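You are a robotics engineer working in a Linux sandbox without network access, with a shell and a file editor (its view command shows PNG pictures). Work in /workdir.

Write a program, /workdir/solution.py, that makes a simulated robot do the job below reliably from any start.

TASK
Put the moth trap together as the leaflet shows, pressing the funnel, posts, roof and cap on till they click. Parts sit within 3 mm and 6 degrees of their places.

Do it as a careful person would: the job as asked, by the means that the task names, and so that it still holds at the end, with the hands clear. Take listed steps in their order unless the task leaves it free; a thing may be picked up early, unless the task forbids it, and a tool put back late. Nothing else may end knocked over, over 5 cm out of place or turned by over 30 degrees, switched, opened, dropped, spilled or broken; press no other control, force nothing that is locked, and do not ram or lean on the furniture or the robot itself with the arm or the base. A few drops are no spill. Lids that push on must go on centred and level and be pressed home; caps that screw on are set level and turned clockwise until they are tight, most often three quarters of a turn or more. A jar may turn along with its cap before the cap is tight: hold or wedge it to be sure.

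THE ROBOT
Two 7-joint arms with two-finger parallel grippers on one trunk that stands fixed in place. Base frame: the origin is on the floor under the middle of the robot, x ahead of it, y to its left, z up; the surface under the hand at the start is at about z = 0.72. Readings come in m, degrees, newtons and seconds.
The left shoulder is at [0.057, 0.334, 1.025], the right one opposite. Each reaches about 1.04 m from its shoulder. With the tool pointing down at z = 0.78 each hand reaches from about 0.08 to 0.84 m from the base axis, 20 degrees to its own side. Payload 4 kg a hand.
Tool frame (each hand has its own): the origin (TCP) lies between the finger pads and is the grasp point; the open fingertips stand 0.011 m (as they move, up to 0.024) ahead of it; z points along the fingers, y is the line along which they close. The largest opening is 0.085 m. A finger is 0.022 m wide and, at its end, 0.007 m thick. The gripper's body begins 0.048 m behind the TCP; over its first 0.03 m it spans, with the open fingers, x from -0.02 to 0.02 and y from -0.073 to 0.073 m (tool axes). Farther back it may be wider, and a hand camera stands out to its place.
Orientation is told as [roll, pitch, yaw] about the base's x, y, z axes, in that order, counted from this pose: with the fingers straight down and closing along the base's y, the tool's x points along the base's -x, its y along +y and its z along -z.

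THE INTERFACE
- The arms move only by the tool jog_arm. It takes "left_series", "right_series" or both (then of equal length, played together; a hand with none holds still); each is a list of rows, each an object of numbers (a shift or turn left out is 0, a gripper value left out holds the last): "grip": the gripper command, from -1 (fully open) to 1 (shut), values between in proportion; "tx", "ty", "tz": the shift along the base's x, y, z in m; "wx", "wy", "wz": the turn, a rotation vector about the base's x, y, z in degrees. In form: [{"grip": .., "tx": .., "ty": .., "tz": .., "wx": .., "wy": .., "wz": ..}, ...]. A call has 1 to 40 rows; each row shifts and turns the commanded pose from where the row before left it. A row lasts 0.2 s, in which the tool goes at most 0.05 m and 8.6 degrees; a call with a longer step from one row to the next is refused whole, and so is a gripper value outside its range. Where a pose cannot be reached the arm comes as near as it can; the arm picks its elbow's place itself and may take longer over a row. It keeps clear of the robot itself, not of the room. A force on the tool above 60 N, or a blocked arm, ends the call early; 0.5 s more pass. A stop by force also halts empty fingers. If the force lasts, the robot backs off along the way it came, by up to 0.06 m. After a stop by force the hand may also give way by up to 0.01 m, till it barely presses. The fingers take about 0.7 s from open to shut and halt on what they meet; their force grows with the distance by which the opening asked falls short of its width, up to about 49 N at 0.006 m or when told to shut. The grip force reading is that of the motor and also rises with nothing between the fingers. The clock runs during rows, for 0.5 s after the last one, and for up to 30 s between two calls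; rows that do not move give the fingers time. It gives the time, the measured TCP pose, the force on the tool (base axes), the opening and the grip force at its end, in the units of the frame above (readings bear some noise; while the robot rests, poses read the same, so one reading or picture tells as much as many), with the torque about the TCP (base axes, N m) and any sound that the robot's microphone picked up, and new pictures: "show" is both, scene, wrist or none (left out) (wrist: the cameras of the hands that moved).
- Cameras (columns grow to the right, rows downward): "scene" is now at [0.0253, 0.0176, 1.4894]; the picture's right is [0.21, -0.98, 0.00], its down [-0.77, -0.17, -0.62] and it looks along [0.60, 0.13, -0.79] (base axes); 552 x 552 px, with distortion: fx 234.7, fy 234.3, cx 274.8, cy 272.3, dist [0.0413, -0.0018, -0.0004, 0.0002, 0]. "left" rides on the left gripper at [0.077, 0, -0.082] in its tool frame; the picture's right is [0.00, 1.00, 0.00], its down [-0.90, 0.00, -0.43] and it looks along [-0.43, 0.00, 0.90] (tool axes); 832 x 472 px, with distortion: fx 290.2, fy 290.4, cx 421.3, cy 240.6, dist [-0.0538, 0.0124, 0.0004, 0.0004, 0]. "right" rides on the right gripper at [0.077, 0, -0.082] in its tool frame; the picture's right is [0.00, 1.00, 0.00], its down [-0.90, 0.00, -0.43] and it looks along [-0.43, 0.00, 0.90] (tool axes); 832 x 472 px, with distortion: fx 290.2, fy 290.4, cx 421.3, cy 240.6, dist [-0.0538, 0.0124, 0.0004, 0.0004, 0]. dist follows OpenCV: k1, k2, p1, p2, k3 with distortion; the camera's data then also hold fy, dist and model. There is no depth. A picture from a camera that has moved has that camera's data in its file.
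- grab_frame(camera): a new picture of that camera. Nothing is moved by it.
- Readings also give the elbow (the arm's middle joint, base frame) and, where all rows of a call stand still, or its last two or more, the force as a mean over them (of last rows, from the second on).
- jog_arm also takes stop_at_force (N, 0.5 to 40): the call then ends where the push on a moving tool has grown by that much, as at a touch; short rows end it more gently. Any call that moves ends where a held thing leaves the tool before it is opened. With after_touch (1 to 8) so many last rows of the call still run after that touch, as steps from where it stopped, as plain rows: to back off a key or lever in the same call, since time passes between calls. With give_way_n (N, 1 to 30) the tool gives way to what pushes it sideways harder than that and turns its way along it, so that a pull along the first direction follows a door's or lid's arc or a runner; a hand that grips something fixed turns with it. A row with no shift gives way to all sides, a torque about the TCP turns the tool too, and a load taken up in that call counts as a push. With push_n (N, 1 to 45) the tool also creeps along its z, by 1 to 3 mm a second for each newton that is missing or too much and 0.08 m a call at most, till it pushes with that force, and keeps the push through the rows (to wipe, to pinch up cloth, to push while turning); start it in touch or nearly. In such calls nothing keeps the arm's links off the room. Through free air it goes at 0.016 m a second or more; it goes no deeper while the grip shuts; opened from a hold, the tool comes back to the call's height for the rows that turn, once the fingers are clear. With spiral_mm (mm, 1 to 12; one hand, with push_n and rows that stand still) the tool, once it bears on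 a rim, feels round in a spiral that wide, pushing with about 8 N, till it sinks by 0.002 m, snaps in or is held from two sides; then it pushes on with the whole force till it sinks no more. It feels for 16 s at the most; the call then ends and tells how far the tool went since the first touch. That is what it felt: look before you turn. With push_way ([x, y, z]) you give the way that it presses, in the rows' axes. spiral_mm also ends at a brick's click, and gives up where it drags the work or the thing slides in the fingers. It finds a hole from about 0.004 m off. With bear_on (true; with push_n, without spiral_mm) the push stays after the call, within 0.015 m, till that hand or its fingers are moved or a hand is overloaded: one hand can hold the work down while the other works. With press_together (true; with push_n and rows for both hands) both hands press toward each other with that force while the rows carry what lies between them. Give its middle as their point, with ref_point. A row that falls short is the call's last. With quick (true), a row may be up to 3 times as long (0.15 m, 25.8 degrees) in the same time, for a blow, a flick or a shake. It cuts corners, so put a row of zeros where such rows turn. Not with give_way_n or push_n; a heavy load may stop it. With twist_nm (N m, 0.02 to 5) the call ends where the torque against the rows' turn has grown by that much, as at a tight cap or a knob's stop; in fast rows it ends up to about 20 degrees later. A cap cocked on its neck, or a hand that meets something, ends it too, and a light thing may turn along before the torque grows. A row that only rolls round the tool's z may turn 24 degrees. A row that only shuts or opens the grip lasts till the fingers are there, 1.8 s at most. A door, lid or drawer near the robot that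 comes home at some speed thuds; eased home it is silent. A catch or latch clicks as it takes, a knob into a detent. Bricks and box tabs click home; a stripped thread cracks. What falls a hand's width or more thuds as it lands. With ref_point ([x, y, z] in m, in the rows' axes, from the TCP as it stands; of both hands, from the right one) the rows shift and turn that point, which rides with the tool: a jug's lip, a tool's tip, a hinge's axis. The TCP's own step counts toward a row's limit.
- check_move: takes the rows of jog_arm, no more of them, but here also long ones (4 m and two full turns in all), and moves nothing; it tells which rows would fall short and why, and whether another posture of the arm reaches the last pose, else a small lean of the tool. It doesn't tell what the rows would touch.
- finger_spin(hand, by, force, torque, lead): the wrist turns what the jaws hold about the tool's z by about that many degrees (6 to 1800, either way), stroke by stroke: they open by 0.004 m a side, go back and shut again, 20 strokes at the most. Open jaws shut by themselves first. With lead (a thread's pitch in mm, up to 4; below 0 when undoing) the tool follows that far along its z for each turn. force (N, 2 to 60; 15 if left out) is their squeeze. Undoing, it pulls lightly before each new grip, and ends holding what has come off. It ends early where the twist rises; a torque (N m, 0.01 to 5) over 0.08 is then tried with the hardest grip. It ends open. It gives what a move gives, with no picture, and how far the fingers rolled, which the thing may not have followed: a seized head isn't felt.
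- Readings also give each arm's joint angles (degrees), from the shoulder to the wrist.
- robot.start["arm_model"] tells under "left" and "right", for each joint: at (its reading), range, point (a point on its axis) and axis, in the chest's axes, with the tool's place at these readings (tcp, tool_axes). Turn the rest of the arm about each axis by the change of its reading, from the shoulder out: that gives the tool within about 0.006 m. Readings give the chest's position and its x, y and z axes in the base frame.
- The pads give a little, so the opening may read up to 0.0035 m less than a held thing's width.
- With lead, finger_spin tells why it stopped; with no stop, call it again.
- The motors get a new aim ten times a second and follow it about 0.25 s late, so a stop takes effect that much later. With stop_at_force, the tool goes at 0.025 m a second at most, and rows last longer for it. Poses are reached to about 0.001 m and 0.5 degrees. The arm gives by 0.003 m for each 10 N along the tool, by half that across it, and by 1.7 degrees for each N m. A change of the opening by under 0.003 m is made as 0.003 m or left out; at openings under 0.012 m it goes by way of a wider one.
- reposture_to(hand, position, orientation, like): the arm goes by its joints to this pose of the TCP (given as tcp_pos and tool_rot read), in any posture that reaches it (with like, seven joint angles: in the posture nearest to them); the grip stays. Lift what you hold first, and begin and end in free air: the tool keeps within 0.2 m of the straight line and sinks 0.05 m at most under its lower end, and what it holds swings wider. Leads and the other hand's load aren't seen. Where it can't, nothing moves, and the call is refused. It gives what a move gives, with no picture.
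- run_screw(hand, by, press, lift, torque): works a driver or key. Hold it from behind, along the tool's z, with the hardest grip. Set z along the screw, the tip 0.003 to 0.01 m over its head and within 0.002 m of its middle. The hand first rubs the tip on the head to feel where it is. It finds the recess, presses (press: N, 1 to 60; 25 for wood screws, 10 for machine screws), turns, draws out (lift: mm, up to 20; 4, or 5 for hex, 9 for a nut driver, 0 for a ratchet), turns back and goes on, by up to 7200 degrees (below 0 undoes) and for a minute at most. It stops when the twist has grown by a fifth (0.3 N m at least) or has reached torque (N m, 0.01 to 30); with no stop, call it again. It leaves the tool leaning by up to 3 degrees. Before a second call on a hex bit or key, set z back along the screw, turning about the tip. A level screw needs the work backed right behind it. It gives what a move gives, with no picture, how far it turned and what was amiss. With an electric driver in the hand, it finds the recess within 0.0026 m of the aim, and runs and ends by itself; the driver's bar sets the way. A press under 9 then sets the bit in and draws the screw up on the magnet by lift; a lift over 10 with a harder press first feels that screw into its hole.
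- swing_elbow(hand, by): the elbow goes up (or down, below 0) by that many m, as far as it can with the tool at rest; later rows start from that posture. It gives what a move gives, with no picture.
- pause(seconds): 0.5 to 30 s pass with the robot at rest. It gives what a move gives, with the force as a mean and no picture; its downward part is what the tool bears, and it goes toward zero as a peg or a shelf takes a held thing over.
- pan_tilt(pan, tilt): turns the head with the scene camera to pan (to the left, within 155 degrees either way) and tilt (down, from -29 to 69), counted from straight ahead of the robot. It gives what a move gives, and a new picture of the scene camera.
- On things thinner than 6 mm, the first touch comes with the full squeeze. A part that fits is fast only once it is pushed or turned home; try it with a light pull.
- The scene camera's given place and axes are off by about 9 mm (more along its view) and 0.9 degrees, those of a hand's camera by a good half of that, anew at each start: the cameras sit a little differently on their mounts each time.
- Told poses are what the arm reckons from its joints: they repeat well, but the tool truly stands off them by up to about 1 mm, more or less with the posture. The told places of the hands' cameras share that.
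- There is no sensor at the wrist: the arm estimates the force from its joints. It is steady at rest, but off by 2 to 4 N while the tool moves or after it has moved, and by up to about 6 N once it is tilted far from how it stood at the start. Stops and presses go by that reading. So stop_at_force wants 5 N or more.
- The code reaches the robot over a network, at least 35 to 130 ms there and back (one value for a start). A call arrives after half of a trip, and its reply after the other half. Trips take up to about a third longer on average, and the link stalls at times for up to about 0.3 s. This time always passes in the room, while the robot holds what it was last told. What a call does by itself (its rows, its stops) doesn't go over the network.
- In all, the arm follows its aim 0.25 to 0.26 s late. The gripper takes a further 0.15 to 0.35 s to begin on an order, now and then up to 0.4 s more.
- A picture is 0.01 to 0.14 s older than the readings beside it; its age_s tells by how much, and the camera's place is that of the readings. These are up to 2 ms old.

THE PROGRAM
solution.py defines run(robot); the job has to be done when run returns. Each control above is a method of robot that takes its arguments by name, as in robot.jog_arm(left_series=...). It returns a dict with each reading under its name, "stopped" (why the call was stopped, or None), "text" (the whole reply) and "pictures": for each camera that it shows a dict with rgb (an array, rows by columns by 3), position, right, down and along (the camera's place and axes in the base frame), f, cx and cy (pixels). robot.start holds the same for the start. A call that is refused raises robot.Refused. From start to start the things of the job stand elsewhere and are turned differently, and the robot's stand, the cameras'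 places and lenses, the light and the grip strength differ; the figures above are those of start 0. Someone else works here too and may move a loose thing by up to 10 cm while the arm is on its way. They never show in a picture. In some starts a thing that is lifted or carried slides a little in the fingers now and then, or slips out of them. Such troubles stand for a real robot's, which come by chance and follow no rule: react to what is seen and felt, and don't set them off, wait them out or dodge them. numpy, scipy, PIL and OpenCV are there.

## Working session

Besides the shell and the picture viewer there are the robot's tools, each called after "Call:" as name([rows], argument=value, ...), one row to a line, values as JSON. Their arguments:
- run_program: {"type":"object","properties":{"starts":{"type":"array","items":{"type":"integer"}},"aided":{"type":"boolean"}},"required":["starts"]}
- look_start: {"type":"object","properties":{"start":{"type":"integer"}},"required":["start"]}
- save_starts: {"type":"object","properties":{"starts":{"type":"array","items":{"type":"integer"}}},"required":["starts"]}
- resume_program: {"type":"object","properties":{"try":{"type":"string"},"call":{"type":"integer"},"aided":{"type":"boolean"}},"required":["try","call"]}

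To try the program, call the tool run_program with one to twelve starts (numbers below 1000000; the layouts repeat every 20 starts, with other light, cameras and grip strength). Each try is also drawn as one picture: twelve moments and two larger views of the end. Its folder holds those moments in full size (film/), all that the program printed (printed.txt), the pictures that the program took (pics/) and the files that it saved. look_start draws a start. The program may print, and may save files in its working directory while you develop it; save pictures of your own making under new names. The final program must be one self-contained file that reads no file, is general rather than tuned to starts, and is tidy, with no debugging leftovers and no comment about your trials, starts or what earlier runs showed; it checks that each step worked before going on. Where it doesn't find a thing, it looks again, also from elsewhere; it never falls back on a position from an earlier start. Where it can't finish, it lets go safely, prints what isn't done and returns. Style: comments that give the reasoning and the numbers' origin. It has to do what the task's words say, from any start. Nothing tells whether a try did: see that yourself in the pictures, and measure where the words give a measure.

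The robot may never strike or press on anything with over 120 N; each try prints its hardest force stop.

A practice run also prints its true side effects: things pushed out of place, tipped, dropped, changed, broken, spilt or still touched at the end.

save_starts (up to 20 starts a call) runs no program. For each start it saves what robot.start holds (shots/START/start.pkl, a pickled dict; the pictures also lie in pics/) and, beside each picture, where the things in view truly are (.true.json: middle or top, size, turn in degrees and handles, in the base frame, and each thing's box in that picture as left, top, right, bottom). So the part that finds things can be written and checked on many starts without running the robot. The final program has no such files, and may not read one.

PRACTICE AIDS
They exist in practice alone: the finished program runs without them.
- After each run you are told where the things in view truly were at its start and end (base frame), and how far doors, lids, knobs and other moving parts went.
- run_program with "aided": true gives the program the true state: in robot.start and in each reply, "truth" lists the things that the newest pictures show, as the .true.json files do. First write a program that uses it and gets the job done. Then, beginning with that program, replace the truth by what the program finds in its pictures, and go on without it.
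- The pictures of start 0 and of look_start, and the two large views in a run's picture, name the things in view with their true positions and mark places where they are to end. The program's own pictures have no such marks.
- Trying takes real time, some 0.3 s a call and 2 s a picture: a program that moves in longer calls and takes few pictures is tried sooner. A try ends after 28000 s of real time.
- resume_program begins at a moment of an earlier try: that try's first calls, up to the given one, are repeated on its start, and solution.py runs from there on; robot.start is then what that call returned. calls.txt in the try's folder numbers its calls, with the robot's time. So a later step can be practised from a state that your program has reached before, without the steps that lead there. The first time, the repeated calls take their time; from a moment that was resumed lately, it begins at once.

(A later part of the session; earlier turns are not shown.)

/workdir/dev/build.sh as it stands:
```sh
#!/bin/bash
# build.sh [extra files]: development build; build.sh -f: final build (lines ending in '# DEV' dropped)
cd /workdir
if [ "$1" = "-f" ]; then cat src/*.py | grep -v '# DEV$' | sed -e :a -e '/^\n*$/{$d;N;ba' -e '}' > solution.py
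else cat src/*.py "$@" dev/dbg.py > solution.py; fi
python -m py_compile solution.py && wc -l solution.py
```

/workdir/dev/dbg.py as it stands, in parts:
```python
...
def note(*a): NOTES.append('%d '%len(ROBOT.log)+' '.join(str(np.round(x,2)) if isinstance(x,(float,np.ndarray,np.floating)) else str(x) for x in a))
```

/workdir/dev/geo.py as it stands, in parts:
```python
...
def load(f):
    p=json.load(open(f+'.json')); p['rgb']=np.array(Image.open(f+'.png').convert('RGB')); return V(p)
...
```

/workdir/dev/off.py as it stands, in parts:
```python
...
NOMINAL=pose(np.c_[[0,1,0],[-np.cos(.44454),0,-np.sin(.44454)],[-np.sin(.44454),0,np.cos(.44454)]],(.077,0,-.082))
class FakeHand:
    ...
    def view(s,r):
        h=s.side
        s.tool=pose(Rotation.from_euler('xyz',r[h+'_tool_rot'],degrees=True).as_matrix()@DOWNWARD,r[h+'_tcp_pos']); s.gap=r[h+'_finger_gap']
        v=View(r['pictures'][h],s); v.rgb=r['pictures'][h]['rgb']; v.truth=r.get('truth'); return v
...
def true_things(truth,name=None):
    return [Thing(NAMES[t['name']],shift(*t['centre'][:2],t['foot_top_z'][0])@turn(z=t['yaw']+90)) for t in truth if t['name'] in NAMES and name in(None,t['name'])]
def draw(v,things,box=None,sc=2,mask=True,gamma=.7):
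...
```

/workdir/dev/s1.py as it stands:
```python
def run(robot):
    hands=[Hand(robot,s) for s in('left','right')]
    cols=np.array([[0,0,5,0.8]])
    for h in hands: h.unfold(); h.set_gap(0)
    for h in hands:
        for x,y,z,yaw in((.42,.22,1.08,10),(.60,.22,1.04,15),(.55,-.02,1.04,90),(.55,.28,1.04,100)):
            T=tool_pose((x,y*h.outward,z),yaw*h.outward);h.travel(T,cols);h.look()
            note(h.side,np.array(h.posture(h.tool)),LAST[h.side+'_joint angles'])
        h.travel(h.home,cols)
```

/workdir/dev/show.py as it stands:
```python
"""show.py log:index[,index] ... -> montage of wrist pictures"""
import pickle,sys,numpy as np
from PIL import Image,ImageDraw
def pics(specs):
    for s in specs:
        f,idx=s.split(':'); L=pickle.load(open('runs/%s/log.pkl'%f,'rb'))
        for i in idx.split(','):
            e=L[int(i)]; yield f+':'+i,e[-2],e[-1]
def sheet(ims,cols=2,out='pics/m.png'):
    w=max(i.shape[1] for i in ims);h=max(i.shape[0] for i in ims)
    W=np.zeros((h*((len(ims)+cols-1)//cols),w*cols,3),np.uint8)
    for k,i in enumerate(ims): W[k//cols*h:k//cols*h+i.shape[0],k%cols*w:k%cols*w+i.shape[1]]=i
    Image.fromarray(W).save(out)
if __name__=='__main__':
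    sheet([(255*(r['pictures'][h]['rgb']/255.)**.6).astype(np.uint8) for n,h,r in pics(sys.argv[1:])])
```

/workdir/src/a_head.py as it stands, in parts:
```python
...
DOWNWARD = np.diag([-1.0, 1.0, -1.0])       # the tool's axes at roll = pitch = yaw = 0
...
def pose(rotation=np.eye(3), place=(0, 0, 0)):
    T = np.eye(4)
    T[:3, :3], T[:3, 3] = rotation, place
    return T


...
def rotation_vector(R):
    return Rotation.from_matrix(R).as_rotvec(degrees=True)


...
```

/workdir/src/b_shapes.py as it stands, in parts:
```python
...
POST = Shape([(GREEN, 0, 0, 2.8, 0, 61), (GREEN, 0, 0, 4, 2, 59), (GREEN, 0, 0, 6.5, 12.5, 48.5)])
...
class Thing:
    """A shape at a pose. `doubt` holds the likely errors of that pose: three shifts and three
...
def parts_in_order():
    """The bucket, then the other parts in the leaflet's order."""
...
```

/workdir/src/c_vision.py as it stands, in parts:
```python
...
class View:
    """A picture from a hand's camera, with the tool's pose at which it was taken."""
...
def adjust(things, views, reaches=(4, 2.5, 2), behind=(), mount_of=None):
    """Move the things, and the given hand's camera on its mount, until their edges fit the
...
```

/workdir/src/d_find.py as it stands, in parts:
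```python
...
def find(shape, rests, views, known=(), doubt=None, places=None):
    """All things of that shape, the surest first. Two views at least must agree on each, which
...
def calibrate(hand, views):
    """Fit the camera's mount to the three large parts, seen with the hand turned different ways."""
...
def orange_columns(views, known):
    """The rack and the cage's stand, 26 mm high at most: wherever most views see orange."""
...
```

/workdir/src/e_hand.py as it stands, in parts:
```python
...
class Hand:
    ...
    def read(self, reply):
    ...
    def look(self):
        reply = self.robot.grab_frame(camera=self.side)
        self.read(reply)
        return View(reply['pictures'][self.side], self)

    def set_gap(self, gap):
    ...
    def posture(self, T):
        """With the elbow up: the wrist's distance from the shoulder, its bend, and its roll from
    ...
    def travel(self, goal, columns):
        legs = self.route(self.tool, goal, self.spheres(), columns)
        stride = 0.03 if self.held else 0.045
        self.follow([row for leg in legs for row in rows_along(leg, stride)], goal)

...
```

Call:
run_program(starts=[20,21,23,24,27,29,30,31,34,37], aided=true)

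```text
start 20: the program ran to its end; ended at 15 s after 6 calls; force stops 0; side effects: none; picture: runs/012_start20/film.png
truly, at the start (base frame, m): trap bucket middle [0.66, 0.1, 0.77], turned -90.0 degrees; lure cage middle [0.678, 0.452, 0.756], turned -112.0 degrees; trap funnel middle [0.523, 0.3, 0.754], turned -62.0 degrees; trap post middle [0.522, -0.111, 0.758], turned -73.0 degrees; trap post middle [0.536, -0.159, 0.758], turned -73.0 degrees; trap post middle [0.55, -0.207, 0.758], turned -73.0 degrees; trap roof middle [0.742, -0.116, 0.733], turned 173.0 degrees; cage cap middle [0.59, 0.568, 0.728], turned 16.0 degrees; post rack middle [0.536, -0.159, 0.73], turned -73.0 degrees; cage stand middle [0.59, 0.48, 0.733], turned -90.0 degrees
truly, at the end (base frame, m): trap bucket middle [0.66, 0.1, 0.77], turned -90.0 degrees; lure cage middle [0.678, 0.452, 0.756], turned -112.0 degrees; trap funnel middle [0.523, 0.3, 0.754], turned -62.0 degrees; trap post middle [0.522, -0.111, 0.758], turned -73.0 degrees; trap post middle [0.536, -0.159, 0.758], turned -73.0 degrees; trap post middle [0.55, -0.207, 0.758], turned -73.0 degrees; trap roof middle [0.742, -0.116, 0.733], turned 173.0 degrees; cage cap middle [0.59, 0.568, 0.728], turned 16.0 degrees
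Traceback (most recent call last):
  File "solution.py", line 777, in run
    try: _run(r)
         ~~~~^^^
  File "solution.py", line 752, in run
    T=tool_pose((x,y*h.outward,z),yaw*h.outward);h.travel(T,cols);h.look()
                                                                  ~~~~~~^^
  File "solution.py", line 647, in look
    self.read(reply)
    ~~~~~~~~~^^^^^^^
  File "solution.py", line 626, in read
    angles = Rotation.from_euler('xyz', reply[self.side + '_tool_rot'], degrees=True)
                                        ~~~~~^^^^^^^^^^^^^^^^^^^^^^^^^
KeyError: 'left_tool_rot'

calls 7 cpu 0

start 21: the program ran to its end; ended at 27 s after 6 calls; force stops 0; side effects: none; picture: runs/012_start21/film.png
truly, at the start (base frame, m): trap bucket middle [0.73, -0.154, 0.77], turned -113.0 degrees; lure cage middle [0.792, 0.211, 0.756], turned 122.0 degrees; trap funnel middle [0.61, 0.067, 0.754], turned -64.0 degrees; trap post middle [0.444, -0.169, 0.758], turned -76.0 degrees; trap post middle [0.456, -0.218, 0.758], turned -76.0 degrees; trap post middle [0.468, -0.266, 0.758], turned -76.0 degrees; trap roof middle [0.649, -0.396, 0.733], turned -155.0 degrees; cage cap middle [0.78, 0.052, 0.728], turned -66.0 degrees; post rack middle [0.456, -0.218, 0.73], turned -76.0 degrees; cage stand middle [0.59, 0.33, 0.733], turned -90.0 degrees
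truly, at the end (base frame, m): trap bucket middle [0.73, -0.154, 0.77], turned -113.0 degrees; lure cage middle [0.792, 0.211, 0.756], turned 122.0 degrees; trap funnel middle [0.61, 0.067, 0.754], turned -64.0 degrees; trap post middle [0.444, -0.169, 0.758], turned -76.0 degrees; trap post middle [0.456, -0.218, 0.758], turned -76.0 degrees; trap post middle [0.468, -0.266, 0.758], turned -76.0 degrees; trap roof middle [0.649, -0.396, 0.733], turned -155.0 degrees; cage cap middle [0.78, 0.052, 0.728], turned -66.0 degrees; cage stand middle [0.59, 0.33, 0.733], turned -90.0 degrees; post rack middle [0.456, -0.218, 0.73], turned -76.0 degrees
Traceback (most recent call last):
  File "solution.py", line 777, in run
    try: _run(r)
         ~~~~^^^
  File "solution.py", line 752, in run
    T=tool_pose((x,y*h.outward,z),yaw*h.outward);h.travel(T,cols);h.look()
                                                                  ~~~~~~^^
  File "solution.py", line 647, in look
    self.read(reply)
    ~~~~~~~~~^^^^^^^
  File "solution.py", line 626, in read
    angles = Rotation.from_euler('xyz', reply[self.side + '_tool_rot'], degrees=True)
                                        ~~~~~^^^^^^^^^^^^^^^^^^^^^^^^^
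KeyError: 'left_tool_rot'

calls 7 cpu 0

start 23: the program ran to its end; ended at 21 s after 6 calls; force stops 0; side effects: none; picture: runs/012_start23/film.png
truly, at the start (base frame, m): trap bucket middle [0.428, -0.123, 0.77], turned 108.0 degrees; lure cage middle [0.664, -0.001, 0.756], turned 171.0 degrees; trap funnel middle [0.567, 0.153, 0.754], turned 93.0 degrees; trap post middle [0.43, -0.298, 0.758], turned -74.0 degrees; trap post middle [0.444, -0.347, 0.758], turned -74.0 degrees; trap post middle [0.457, -0.395, 0.758], turned -74.0 degrees; trap roof middle [0.676, -0.326, 0.733], turned -90.0 degrees; cage cap middle [0.425, 0.016, 0.728], turned -180.0 degrees; post rack middle [0.444, -0.347, 0.73], turned -74.0 degrees; cage stand middle [0.54, 0.28, 0.733], turned -90.0 degrees
truly, at the end (base frame, m): trap bucket middle [0.428, -0.123, 0.77], turned 108.0 degrees; lure cage middle [0.664, -0.001, 0.756], turned 171.0 degrees; trap funnel middle [0.567, 0.153, 0.754], turned 93.0 degrees; trap post middle [0.43, -0.298, 0.758], turned -74.0 degrees; trap post middle [0.444, -0.347, 0.758], turned -74.0 degrees; trap post middle [0.457, -0.395, 0.758], turned -74.0 degrees; trap roof middle [0.676, -0.326, 0.733], turned -90.0 degrees; cage cap middle [0.425, 0.016, 0.728], turned -180.0 degrees; post rack middle [0.444, -0.347, 0.73], turned -74.0 degrees; cage stand middle [0.54, 0.28, 0.733], turned -90.0 degrees
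Traceback (most recent call last):
  File "solution.py", line 777, in run
    try: _run(r)
         ~~~~^^^
  File "solution.py", line 752, in run
    T=tool_pose((x,y*h.outward,z),yaw*h.outward);h.travel(T,cols);h.look()
                                                                  ~~~~~~^^
  File "solution.py", line 647, in look
    self.read(reply)
    ~~~~~~~~~^^^^^^^
  File "solution.py", line 626, in read
    angles = Rotation.from_euler('xyz', reply[self.side + '_tool_rot'], degrees=True)
                                        ~~~~~^^^^^^^^^^^^^^^^^^^^^^^^^
KeyError: 'left_tool_rot'

calls 7 cpu 0

start 24: the program ran to its end; ended at 13 s after 6 calls; force stops 0; side effects: none; picture: runs/012_start24/film.png
truly, at the start (base frame, m): trap bucket middle [0.693, 0.06, 0.77], turned -173.0 degrees; lure cage middle [0.772, 0.485, 0.756], turned -168.0 degrees; trap funnel middle [0.688, 0.257, 0.754], turned 3.0 degrees; trap post middle [0.647, -0.085, 0.758], turned -106.0 degrees; trap post middle [0.634, -0.133, 0.758], turned -106.0 degrees; trap post middle [0.621, -0.181, 0.758], turned -106.0 degrees; trap roof middle [0.879, -0.245, 0.733], turned 6.0 degrees; cage cap middle [0.585, 0.451, 0.728], turned -155.0 degrees; post rack middle [0.634, -0.133, 0.73], turned -106.0 degrees; cage stand middle [0.69, 0.48, 0.733], turned -90.0 degrees
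truly, at the end (base frame, m): trap bucket middle [0.693, 0.06, 0.77], turned -173.0 degrees; lure cage middle [0.772, 0.485, 0.756], turned -168.0 degrees; trap funnel middle [0.688, 0.257, 0.754], turned 3.0 degrees; trap post middle [0.647, -0.085, 0.758], turned -106.0 degrees; trap post middle [0.634, -0.133, 0.758], turned -106.0 degrees; trap post middle [0.621, -0.181, 0.758], turned -106.0 degrees; trap roof middle [0.879, -0.245, 0.733], turned 6.0 degrees; cage cap middle [0.585, 0.451, 0.728], turned -155.0 degrees
Traceback (most recent call last):
  File "solution.py", line 777, in run
    try: _run(r)
         ~~~~^^^
  File "solution.py", line 752, in run
    T=tool_pose((x,y*h.outward,z),yaw*h.outward);h.travel(T,cols);h.look()
                                                                  ~~~~~~^^
  File "solution.py", line 647, in look
    self.read(reply)
    ~~~~~~~~~^^^^^^^
  File "solution.py", line 626, in read
    angles = Rotation.from_euler('xyz', reply[self.side + '_tool_rot'], degrees=True)
                                        ~~~~~^^^^^^^^^^^^^^^^^^^^^^^^^
KeyError: 'left_tool_rot'

calls 7 cpu 0

start 27: the program ran to its end; ended at 15 s after 6 calls; force stops 0; side effects: none; picture: runs/012_start27/film.png
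truly, at the start (base frame, m): trap bucket middle [0.722, 0.054, 0.77], turned 145.0 degrees; lure cage middle [0.74, 0.303, 0.756], turned 128.0 degrees; trap funnel middle [0.445, 0.075, 0.754], turned 50.0 degrees; trap post middle [0.633, -0.3, 0.758], turned -79.0 degrees; trap post middle [0.643, -0.349, 0.758], turned -79.0 degrees; trap post middle [0.653, -0.398, 0.758], turned -79.0 degrees; trap roof middle [0.873, -0.393, 0.733], turned -7.0 degrees; cage cap middle [0.538, 0.317, 0.728], turned -130.0 degrees; post rack middle [0.643, -0.349, 0.73], turned -79.0 degrees
truly, at the end (base frame, m): trap bucket middle [0.722, 0.054, 0.77], turned 145.0 degrees; lure cage middle [0.74, 0.303, 0.756], turned 128.0 degrees; trap funnel middle [0.445, 0.075, 0.754], turned 50.0 degrees; trap post middle [0.633, -0.3, 0.758], turned -79.0 degrees; trap post middle [0.643, -0.349, 0.758], turned -79.0 degrees; trap post middle [0.653, -0.398, 0.758], turned -79.0 degrees; trap roof middle [0.873, -0.393, 0.733], turned -7.0 degrees; cage cap middle [0.538, 0.317, 0.728], turned -130.0 degrees; cage stand middle [0.64, 0.33, 0.733], turned -90.0 degrees
Traceback (most recent call last):
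  File "solution.py", line 777, in run
    try: _run(r)
         ~~~~^^^
  File "solution.py", line 752, in run
    T=tool_pose((x,y*h.outward,z),yaw*h.outward);h.travel(T,cols);h.look()
                                                                  ~~~~~~^^
  File "solution.py", line 647, in look
    self.read(reply)
    ~~~~~~~~~^^^^^^^
  File "solution.py", line 626, in read
    angles = Rotation.from_euler('xyz', reply[self.side + '_tool_rot'], degrees=True)
                                        ~~~~~^^^^^^^^^^^^^^^^^^^^^^^^^
KeyError: 'left_tool_rot'

calls 7 cpu 0

start 29: the program ran to its end; ended at 13 s after 6 calls; force stops 0; side effects: none; picture: runs/012_start29/film.png
truly, at the start (base frame, m): trap bucket middle [0.701, 0.124, 0.77], turned 30.0 degrees; lure cage middle [0.521, 0.279, 0.756], turned -170.0 degrees; trap funnel middle [0.736, 0.344, 0.754], turned 10.0 degrees; trap post middle [0.556, -0.079, 0.758], turned -112.0 degrees; trap post middle [0.537, -0.126, 0.758], turned -112.0 degrees; trap post middle [0.518, -0.172, 0.758], turned -112.0 degrees; trap roof middle [0.725, -0.197, 0.733], turned 148.0 degrees; cage cap middle [0.775, 0.485, 0.728], turned -119.0 degrees; post rack middle [0.537, -0.126, 0.73], turned -112.0 degrees; cage stand middle [0.59, 0.48, 0.733], turned -90.0 degrees
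truly, at the end (base frame, m): trap bucket middle [0.701, 0.124, 0.77], turned 30.0 degrees; lure cage middle [0.521, 0.279, 0.756], turned -170.0 degrees; trap funnel middle [0.736, 0.344, 0.754], turned 10.0 degrees; trap post middle [0.556, -0.079, 0.758], turned -112.0 degrees; trap post middle [0.537, -0.126, 0.758], turned -112.0 degrees; trap post middle [0.518, -0.172, 0.758], turned -112.0 degrees; trap roof middle [0.725, -0.197, 0.733], turned 148.0 degrees; cage cap middle [0.775, 0.485, 0.728], turned -119.0 degrees
Traceback (most recent call last):
  File "solution.py", line 777, in run
    try: _run(r)
         ~~~~^^^
  File "solution.py", line 752, in run
    T=tool_pose((x,y*h.outward,z),yaw*h.outward);h.travel(T,cols);h.look()
                                                                  ~~~~~~^^
  File "solution.py", line 647, in look
    self.read(reply)
    ~~~~~~~~~^^^^^^^
  File "solution.py", line 626, in read
    angles = Rotation.from_euler('xyz', reply[self.side + '_tool_rot'], degrees=True)
                                        ~~~~~^^^^^^^^^^^^^^^^^^^^^^^^^
KeyError: 'left_tool_rot'

calls 7 cpu 0

start 30: the program ran to its end; ended at 28 s after 6 calls; force stops 0; side effects: none; picture: runs/012_start30/film.png
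truly, at the start (base frame, m): trap bucket middle [0.613, -0.169, 0.77], turned -8.0 degrees; lure cage middle [0.844, 0.338, 0.756], turned 100.0 degrees; trap funnel middle [0.686, 0.153, 0.754], turned 4.0 degrees; trap post middle [0.517, -0.291, 0.758], turned -91.0 degrees; trap post middle [0.516, -0.341, 0.758], turned -91.0 degrees; trap post middle [0.515, -0.391, 0.758], turned -91.0 degrees; trap roof middle [0.704, -0.427, 0.733], turned -129.0 degrees; cage cap middle [0.653, -0.018, 0.728], turned 92.0 degrees; post rack middle [0.516, -0.341, 0.73], turned -91.0 degrees; cage stand middle [0.64, 0.28, 0.733], turned -90.0 degrees
truly, at the end (base frame, m): trap bucket middle [0.613, -0.169, 0.77], turned -8.0 degrees; lure cage middle [0.844, 0.338, 0.756], turned 100.0 degrees; trap funnel middle [0.686, 0.153, 0.754], turned 4.0 degrees; trap post middle [0.517, -0.291, 0.758], turned -91.0 degrees; trap post middle [0.516, -0.341, 0.758], turned -91.0 degrees; trap post middle [0.515, -0.391, 0.758], turned -91.0 degrees; trap roof middle [0.704, -0.427, 0.733], turned -129.0 degrees; cage cap middle [0.653, -0.018, 0.728], turned 92.0 degrees; post rack middle [0.516, -0.341, 0.73], turned -91.0 degrees; cage stand middle [0.64, 0.28, 0.733], turned -90.0 degrees
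Traceback (most recent call last):
  File "solution.py", line 777, in run
    try: _run(r)
         ~~~~^^^
  File "solution.py", line 752, in run
    T=tool_pose((x,y*h.outward,z),yaw*h.outward);h.travel(T,cols);h.look()
                                                                  ~~~~~~^^
  File "solution.py", line 647, in look
    self.read(reply)
    ~~~~~~~~~^^^^^^^
  File "solution.py", line 626, in read
    angles = Rotation.from_euler('xyz', reply[self.side + '_tool_rot'], degrees=True)
                                        ~~~~~^^^^^^^^^^^^^^^^^^^^^^^^^
KeyError: 'left_tool_rot'

calls 7 cpu 0

start 31: the program ran to its end; ended at 21 s after 6 calls; force stops 0; side effects: none; picture: runs/012_start31/film.png
truly, at the start (base frame, m): trap bucket middle [0.669, 0.081, 0.77], turned -70.0 degrees; lure cage middle [0.53, 0.107, 0.756], turned -121.0 degrees; trap funnel middle [0.384, 0.147, 0.754], turned 167.0 degrees; trap post middle [0.443, -0.073, 0.758], turned -81.0 degrees; trap post middle [0.451, -0.123, 0.758], turned -81.0 degrees; trap post middle [0.459, -0.172, 0.758], turned -81.0 degrees; trap roof middle [0.638, -0.164, 0.733], turned 34.0 degrees; cage cap middle [0.806, 0.467, 0.728], turned 38.0 degrees; post rack middle [0.451, -0.123, 0.73], turned -81.0 degrees; cage stand middle [0.59, 0.38, 0.733], turned -90.0 degrees
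truly, at the end (base frame, m): trap bucket middle [0.669, 0.081, 0.77], turned -70.0 degrees; lure cage middle [0.53, 0.107, 0.756], turned -121.0 degrees; trap funnel middle [0.384, 0.147, 0.754], turned 167.0 degrees; trap post middle [0.443, -0.073, 0.758], turned -81.0 degrees; trap post middle [0.451, -0.123, 0.758], turned -81.0 degrees; trap post middle [0.459, -0.172, 0.758], turned -81.0 degrees; trap roof middle [0.638, -0.164, 0.733], turned 34.0 degrees; cage stand middle [0.59, 0.38, 0.733], turned -90.0 degrees
Traceback (most recent call last):
  File "solution.py", line 777, in run
    try: _run(r)
         ~~~~^^^
  File "solution.py", line 752, in run
    T=tool_pose((x,y*h.outward,z),yaw*h.outward);h.travel(T,cols);h.look()
                                                                  ~~~~~~^^
  File "solution.py", line 647, in look
    self.read(reply)
    ~~~~~~~~~^^^^^^^
  File "solution.py", line 626, in read
    angles = Rotation.from_euler('xyz', reply[self.side + '_tool_rot'], degrees=True)
                                        ~~~~~^^^^^^^^^^^^^^^^^^^^^^^^^
KeyError: 'left_tool_rot'

calls 7 cpu 0

start 34: the program ran to its end; ended at 28 s after 6 calls; force stops 0; side effects: none; picture: runs/012_start34/film.png
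truly, at the start (base frame, m): trap bucket middle [0.397, -0.126, 0.77], turned -77.0 degrees; lure cage middle [0.519, 0.035, 0.756], turned 132.0 degrees; trap funnel middle [0.658, 0.019, 0.754], turned 111.0 degrees; trap post middle [0.467, -0.299, 0.758], turned -100.0 degrees; trap post middle [0.459, -0.348, 0.758], turned -100.0 degrees; trap post middle [0.45, -0.398, 0.758], turned -100.0 degrees; trap roof middle [0.675, -0.198, 0.733], turned -90.0 degrees; cage cap middle [0.337, 0.179, 0.728], turned -139.0 degrees; post rack middle [0.459, -0.348, 0.73], turned -100.0 degrees; cage stand middle [0.54, 0.28, 0.733], turned -90.0 degrees
truly, at the end (base frame, m): trap bucket middle [0.397, -0.126, 0.77], turned -77.0 degrees; lure cage middle [0.519, 0.035, 0.756], turned 132.0 degrees; trap funnel middle [0.658, 0.019, 0.754], turned 111.0 degrees; trap post middle [0.467, -0.299, 0.758], turned -100.0 degrees; trap post middle [0.459, -0.348, 0.758], turned -100.0 degrees; trap post middle [0.45, -0.398, 0.758], turned -100.0 degrees; trap roof middle [0.675, -0.198, 0.733], turned -90.0 degrees; cage cap middle [0.337, 0.179, 0.728], turned -139.0 degrees; post rack middle [0.459, -0.348, 0.73], turned -100.0 degrees; cage stand middle [0.54, 0.28, 0.733], turned -90.0 degrees
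Traceback (most recent call last):
  File "solution.py", line 777, in run
    try: _run(r)
         ~~~~^^^
  File "solution.py", line 752, in run
    T=tool_pose((x,y*h.outward,z),yaw*h.outward);h.travel(T,cols);h.look()
                                                                  ~~~~~~^^
  File "solution.py", line 647, in look
    self.read(reply)
    ~~~~~~~~~^^^^^^^
  File "solution.py", line 626, in read
    angles = Rotation.from_euler('xyz', reply[self.side + '_tool_rot'], degrees=True)
                                        ~~~~~^^^^^^^^^^^^^^^^^^^^^^^^^
KeyError: 'left_tool_rot'

calls 7 cpu 0

start 37: the program ran to its end; ended at 27 s after 6 calls; force stops 0; side effects: none; picture: runs/012_start37/film.png
truly, at the start (base frame, m): trap bucket middle [0.684, -0.162, 0.77], turned -75.0 degrees; lure cage middle [0.638, 0.202, 0.756], turned -81.0 degrees; trap funnel middle [0.66, 0.04, 0.754], turned -13.0 degrees; trap post middle [0.436, -0.2, 0.758], turned -59.0 degrees; trap post middle [0.461, -0.243, 0.758], turned -59.0 degrees; trap post middle [0.487, -0.286, 0.758], turned -59.0 degrees; trap roof middle [0.627, -0.473, 0.733], turned -89.0 degrees; cage cap middle [0.835, 0.189, 0.728], turned 74.0 degrees; post rack middle [0.461, -0.243, 0.73], turned -59.0 degrees; cage stand middle [0.59, 0.28, 0.733], turned -90.0 degrees
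truly, at the end (base frame, m): trap bucket middle [0.684, -0.162, 0.77], turned -75.0 degrees; lure cage middle [0.638, 0.202, 0.756], turned -81.0 degrees; trap funnel middle [0.66, 0.04, 0.754], turned -13.0 degrees; trap post middle [0.436, -0.2, 0.758], turned -59.0 degrees; trap post middle [0.461, -0.243, 0.758], turned -59.0 degrees; trap post middle [0.487, -0.286, 0.758], turned -59.0 degrees; trap roof middle [0.627, -0.473, 0.733], turned -89.0 degrees; cage cap middle [0.835, 0.189, 0.728], turned 74.0 degrees; cage stand middle [0.59, 0.28, 0.733], turned -90.0 degrees; post rack middle [0.461, -0.243, 0.73], turned -59.0 degrees
Traceback (most recent call last):
  File "solution.py", line 777, in run
    try: _run(r)
         ~~~~^^^
  File "solution.py", line 752, in run
    T=tool_pose((x,y*h.outward,z),yaw*h.outward);h.travel(T,cols);h.look()
                                                                  ~~~~~~^^
  File "solution.py", line 647, in look
    self.read(reply)
    ~~~~~~~~~^^^^^^^
  File "solution.py", line 626, in read
    angles = Rotation.from_euler('xyz', reply[self.side + '_tool_rot'], degrees=True)
                                        ~~~~~^^^^^^^^^^^^^^^^^^^^^^^^^
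KeyError: 'left_tool_rot'

calls 7 cpu 0
```

```bash
cd /workdir && cat > dev/t4.py <<'E'
exec(open('/workdir/dev/off.py').read())
L=pickle.load(open('runs/004_start0/log.pkl','rb'))
for e in L[:14]:
    h=e[1];r=e[2];p=r['pictures'][h]
    T=pose(Rotation.from_euler('xyz',r[h+'_tool_rot'],degrees=True).as_matrix()@DOWNWARD,r[h+'_tcp_pos'])
    C=pose(Rotation.from_matrix(np.c_[p['right'],p['down'],p['along']]).as_matrix(),p['position'])
    M=inv(T)@C;print(h,M[:3,3]*1000,rotation_vector((inv(NOMINAL)@M)[:3,:3]))
L=pickle.load(open('runs/012_start20/log.pkl','rb'))
print({k:v for k,v in L[-1][2].items() if k not in('pictures','truth')}); print(L[-2][2]['text'])
E
python dev/t4.py
```

```text
right [ 76.5168   0.4904 -81.718 ] [-0.0544  0.0155  0.0202]
right [ 76.8143   0.0113 -82.0517] [ 0.0231  0.0964 -0.0583]
right [ 76.8102   0.0728 -81.8465] [-0.0056  0.0796 -0.0757]
right [ 76.8934   0.3403 -81.6689] [-0.0142  0.0711 -0.053 ]
right [ 76.8771   0.418  -81.6682] [-0.0482  0.02   -0.0459]
right [ 76.3964   0.0764 -81.5604] [-0.0261  0.1221 -0.0016]
right [ 76.8677   0.2279 -81.6126] [-0.0407  0.1007 -0.0217]
right [ 76.9985   0.426  -81.8009] [ 0.0098  0.0086 -0.0198]
right [ 76.8105   0.5905 -81.6991] [-0.0026  0.0215 -0.06  ]
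right [ 76.8357   0.4531 -81.7   ] [-0.0078  0.0974 -0.0483]
left [ 75.8439  -0.1659 -81.1039] [-0.0124  0.0534 -0.0375]
left [ 75.7577  -0.1516 -82.1323] [-0.0242 -0.0011 -0.1067]
left [ 76.3084  -1.056  -81.9383] [ 0.0243  0.0031 -0.0545]
left [ 77.7635  -0.8546 -81.9644] [-0.0664 -0.0009 -0.0783]
{'stopped': None, 'text': 'taken', 'taken': ''}
clock: 14.7
left_tcp_pos: [0.4201, 0.2199, 1.0796]
left_tool_rot: [0.0, 0.2, 9.9]
left_wrist_force: [3.2, 1.1, -1.9]
left_moment: [-0.2, 0.54, 0.01]
left_finger_gap: 0.0
left_grasp_force: 26.1
left_joint angles: [-26.2, 16.3, -56.7, 88.9, 13.6, 82.3, 138.9]
left_elbow: [0.158, 0.387, 1.4301]
right_tcp_pos: [0.3296, -0.4298, 1.05]
right_tool_rot: [0.0, -0.2, -55.0]
right_wrist_force: [0.9, -1.6, -0.5]
right_moment: [0.33, 0.02, 0.07]
right_finger_gap: 0.0
right_grasp_force: 36.6
right_joint angles: [-64.0, -1.5, -41.7, 106.9, -1.0, 74.0, 147.5]
right_elbow: [0.047, -0.3201, 1.445]
left joints allow a turn about the tool's z of: [80.0, -330.0]
chest position: [0.0, 0.0002, 1.0247]
chest axes: [[1.0, 0.0, 0.0], [0.0, 1.0, 0.0], [0.0, 0.0, 1.0]]
head pan, tilt: [18.5, 52.7]
```

```bash
cd /workdir && python - <<'E'
s=open('src/e_hand.py').read()
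s=s.replace('''        reply = self.robot.grab_frame(camera=self.side)
        self.read(reply)
        return View(reply['pictures'][self.side], self)
''','''        return View(self.robot.grab_frame(camera=self.side)['pictures'][self.side], self)
''')
open('src/e_hand.py','w').write(s)
s=open('dev/s1.py').read()
s=s.replace("h.travel(T,cols);h.look()\n            note(h.side,np.array(h.posture(h.tool)),LAST[h.side+'_joint angles'])","h.travel(T,cols)\n            note(h.side,np.array(h.posture(h.tool)),LAST[h.side+'_joint angles']);h.look()")
open('dev/s1.py','w').write(s)
E
dev/build.sh dev/s1.py
```

```text
781 solution.py
```

Call:
run_program(starts=[21], aided=true)

```text
start 21: the program ran to its end; ended at 61 s after 22 calls; force stops 0; side effects: none; picture: runs/013_start21/film.png
truly, at the start (base frame, m): trap bucket middle [0.73, -0.154, 0.77], turned -113.0 degrees; lure cage middle [0.792, 0.211, 0.756], turned 122.0 degrees; trap funnel middle [0.61, 0.067, 0.754], turned -64.0 degrees; trap post middle [0.444, -0.169, 0.758], turned -76.0 degrees; trap post middle [0.456, -0.218, 0.758], turned -76.0 degrees; trap post middle [0.468, -0.266, 0.758], turned -76.0 degrees; trap roof middle [0.649, -0.396, 0.733], turned -155.0 degrees; cage cap middle [0.78, 0.052, 0.728], turned -66.0 degrees; post rack middle [0.456, -0.218, 0.73], turned -76.0 degrees; cage stand middle [0.59, 0.33, 0.733], turned -90.0 degrees
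truly, at the end (base frame, m): trap bucket middle [0.73, -0.154, 0.77], turned -113.0 degrees; lure cage middle [0.792, 0.211, 0.756], turned 122.0 degrees; trap funnel middle [0.61, 0.067, 0.754], turned -64.0 degrees; trap post middle [0.444, -0.169, 0.758], turned -76.0 degrees; trap post middle [0.456, -0.218, 0.758], turned -76.0 degrees; trap post middle [0.468, -0.266, 0.758], turned -76.0 degrees; trap roof middle [0.649, -0.396, 0.733], turned -155.0 degrees; cage cap middle [0.78, 0.052, 0.728], turned -66.0 degrees; post rack middle [0.456, -0.218, 0.73], turned -76.0 degrees; cage stand middle [0.59, 0.33, 0.733], turned -90.0 degrees
calls 23 cpu 1
```

```bash
cd /workdir && cat runs/013_start21/notes.txt; cat >> dev/off.py <<'E'
def load(run):
    L=pickle.load(open(glob.glob('/workdir/runs/%s*/log.pkl'%run)[0],'rb'))
    for n,kw,r in L:
        for p in (r.get('pictures') or {}).values(): p['rgb']=cv2.imdecode(p['rgb'],cv2.IMREAD_COLOR)
    return L
def shots(L):
    """(call index, side, reply with readings and the picture)"""
    last={}
    for i,(n,kw,r) in enumerate(L):
        if 'left_tcp_pos' in r: last=r
        if n=='grab_frame' and kw['camera']!='scene': yield i,kw['camera'],{**last,**r}
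E
cat > dev/t5.py <<'E'
exec(open('/workdir/dev/off.py').read())
PARTS=parts_in_order()
for run in sys.argv[1:]:
    L=load(run); S=list(shots(L))[:8]; views=[]; t0=time.time()
    truth={}
    for i,h,r in S:
        for t in r['truth']: truth[(t['name'],round(t['centre'][0],2),round(t['centre'][1],2))]=t
    truth=list(truth.values())
    def err(name,t):
        c=min((np.array(x['centre']) for x in truth if x['name']==name),key=lambda c:norm(c-t.middle)); return ((t.middle-c)*1000).round(1)
    out=run
    for side in('left','right'):
        H=FakeHand(side); calibrate(H,[H.view(r) for i,h,r in S if h==side])
        d=inv(NOMINAL)@H.mount; out+=' %s %s %s'%(H.calibrated,(d[:3,3]*1000).round(1),rotation_vector(d[:3,:3]).round(2))
        views+=[H.view(r) for i,h,r in S if h==side]
    print(out,'t %.1f'%(time.time()-t0)); known=[]; out=''
    for name,p in zip(('trap bucket','trap funnel','trap roof','trap post','lure cage','cage cap'),[PARTS[k] for k in(0,1,5,2,6,7)]):
        up=p.upright or Thing(p.shape,np.eye(4))
        F=find(up.shape,[up.T],views,known); known+=F
        out+=' | %s '%name[5:]+' '.join('%s%.2f'%(err(name,t),t.agreement) for t in F)
    print('   ',out.replace('  ',' '),'orange',len(orange_columns(views,known)),'t %.1f'%(time.time()-t0))
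    if len(sys.argv)==2: sheet([draw(v,known,sc=1) for v in views])
E
python dev/t5.py 013_start21
```

```text
6 left [ 0.53 80.55 27.64] [-29.1, 17.6, -61.8, 89.0, 15.9, 82.6, 136.4]
8 left [ 0.64 86.4  26.71] [-9.9, 42.1, -49.5, 58.5, 30.4, 91.0, 134.5]
10 left [  0.69  94.43 125.54] [25.5, 46.1, -29.7, 42.4, 21.1, 95.3, 45.0]
12 left [  0.59  79.92 105.86] [-13.0, 29.0, -31.3, 73.7, 14.5, 81.1, 62.8]
15 right [ 0.53 81.14 27.75] [-24.1, 15.7, -53.9, 88.6, 13.0, 82.6, 139.5]
17 right [ 0.64 86.3  26.79] [-8.0, 40.6, -43.9, 58.6, 26.8, 89.8, 136.6]
19 right [  0.69  94.57 125.58] [27.2, 45.4, -25.1, 42.4, 17.9, 95.0, 46.4]
21 right [  0.59  80.03 106.31] [-9.8, 27.9, -26.1, 73.7, 12.1, 80.8, 64.5]013_start21 True [2.8 1.1 0.6] [-0.08 -0.11  0.41] True [ 4.1 -3.9  2.1] [-0.29  0.16  0.02] t 12.2
     | bucket [ 0.4 -0.2 1.3]0.73 | funnel [-1.  0.6 4.4]0.72 | roof [-0.8 -0.3 2. ]0.91 | post [-0.2 0.3 4.5]0.72 [-0.3 -0.3 4.9]0.73 [-0.1 -0.3 2.6]0.64 | cage [-1.5 -1.2 3.2]0.67 | cap [-0.9 0.3 3.6]0.85 orange 89 t 32.8
```

View /workdir/pics/m.png

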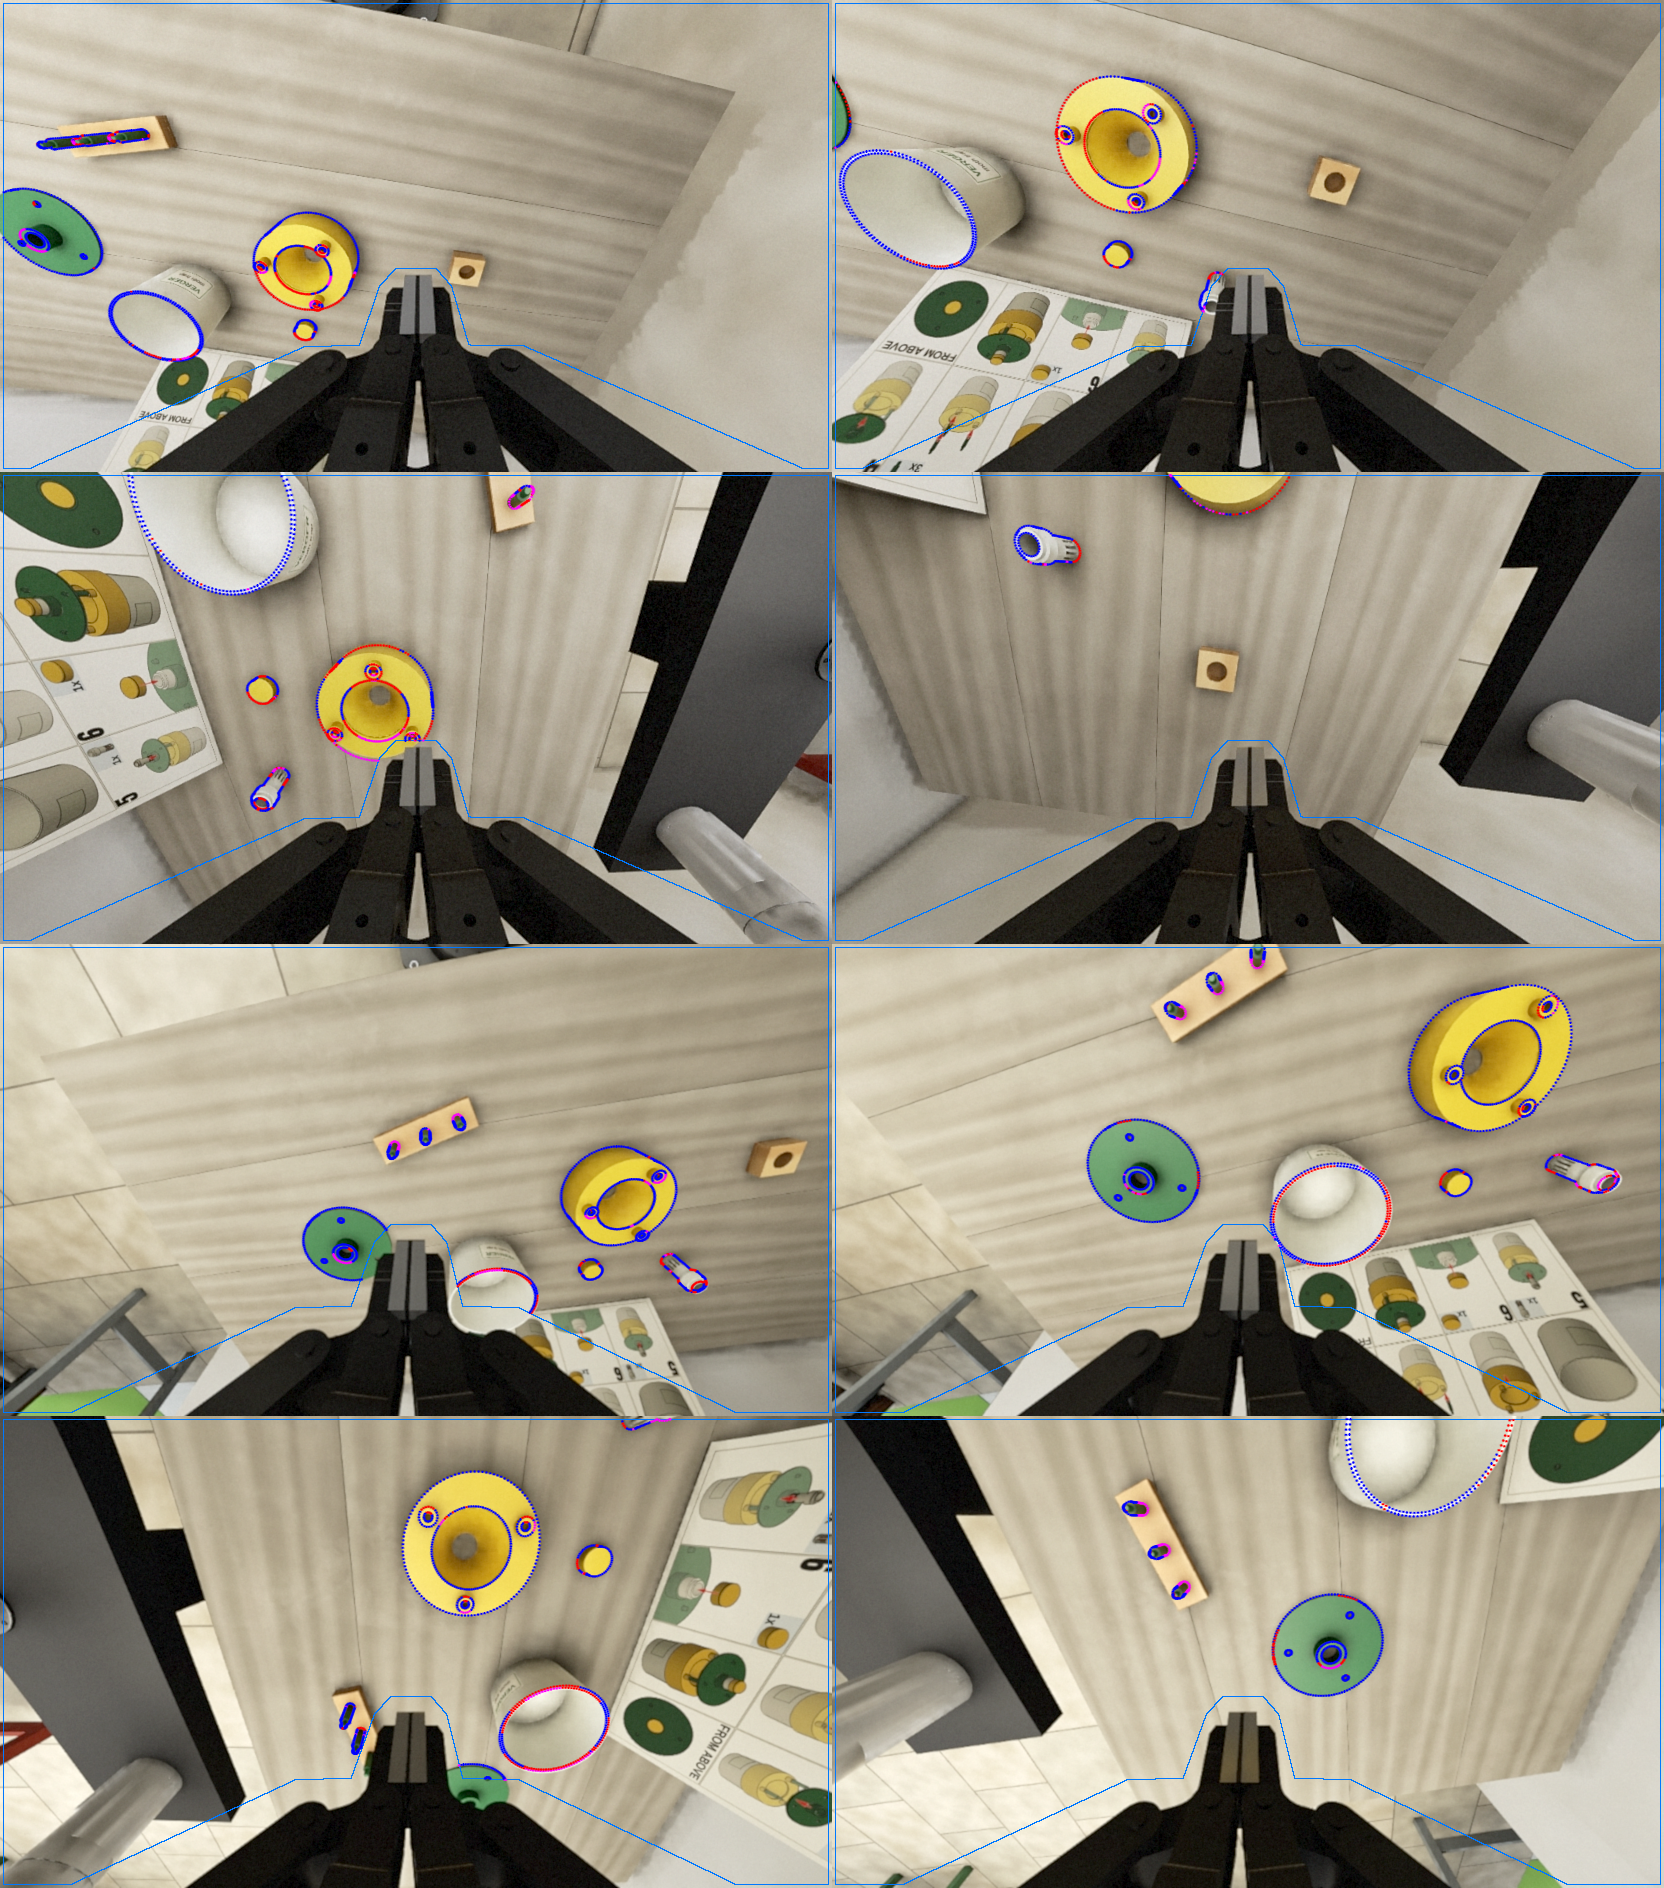

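```bash
cd /workdir && cat > dev/t6.py <<'E'
exec(open('/workdir/dev/off.py').read())
L=load(sys.argv[1]); S=list(shots(L))[:8]
truth={}
for i,h,r in S:
    for t in r['truth']: truth[(t['name'],round(t['centre'][0],2),round(t['centre'][1],2))]=t
truth=list(truth.values())
T=true_things(truth)
racked=parts_in_order()[2].upright.shape
for t in T:
    if t.shape is POST: t.shape=racked; t.T[2,3]=.7275
    t.doubt=np.array([.0003,.0003,.00001,.001,.001,.3])
for i,h,r in S:
    H=FakeHand(h);H.calibrated=True;v=H.view(r);TT=copy.deepcopy(T)
    adjust(TT,[v],(12,8,5,3,2,2,2),mount_of=H)
    d=inv(NOMINAL)@H.mount
    p=r['pictures'][h];C=pose(Rotation.from_matrix(np.c_[p['right'],p['down'],p['along']]).as_matrix(),p['position'])
    e=inv(C)@v.camera
    print(h,(d[:3,3]*1000).round(1),rotation_vector(d[:3,:3]).round(2),'| vs told cam',(e[:3,3]*1000).round(1),rotation_vector(e[:3,:3]).round(2),[round(float(t.agreement),2) for t in TT if t.edges_seen>150])
E
python dev/t6.py 013_start21
```

```text
left [ 2.7 -0.2  1.3] [-0.27 -0.04  0.46] | vs told cam [3.1 1.  1.8] [-0.26 -0.03  0.44] [0.95, 0.93, 0.89]
left [2.8 0.3 0.4] [-0.19 -0.02  0.4 ] | vs told cam [3.1 1.8 0.8] [-0.24  0.04  0.46] [1.0, 0.89]
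left [2.7 1.1 0.9] [-0.21 -0.09  0.52] | vs told cam [1.2 1.7 1.1] [-0.2  -0.07  0.45] [0.95]
left [-2.   1.6 -2.3] [-0.36  0.69  0.68] | vs told cam [-3.4  1.9 -2.1] [-0.34  0.67  0.63] []
right [ 4.4 -6.6  7.5] [-0.42  0.14 -0.03] | vs told cam [ 4.9 -7.   7.2] [-0.47  0.18 -0.02] [0.94, 0.91]
right [ 3.7 -7.   6.9] [-0.54  0.17  0.09] | vs told cam [ 3.7 -7.3  6.8] [-0.49  0.26  0.05] [0.99, 0.97, 0.93]
right [ 3.9 -7.8  6.6] [-0.49  0.26  0.14] | vs told cam [ 3.5 -8.   6.5] [-0.43  0.26  0.09] [1.0, 0.96]
right [ 4.5 -5.4  7.3] [-0.15  0.23  0.03] | vs told cam [ 3.7 -5.4  6.9] [-0.08  0.26  0.01] [0.91]
```

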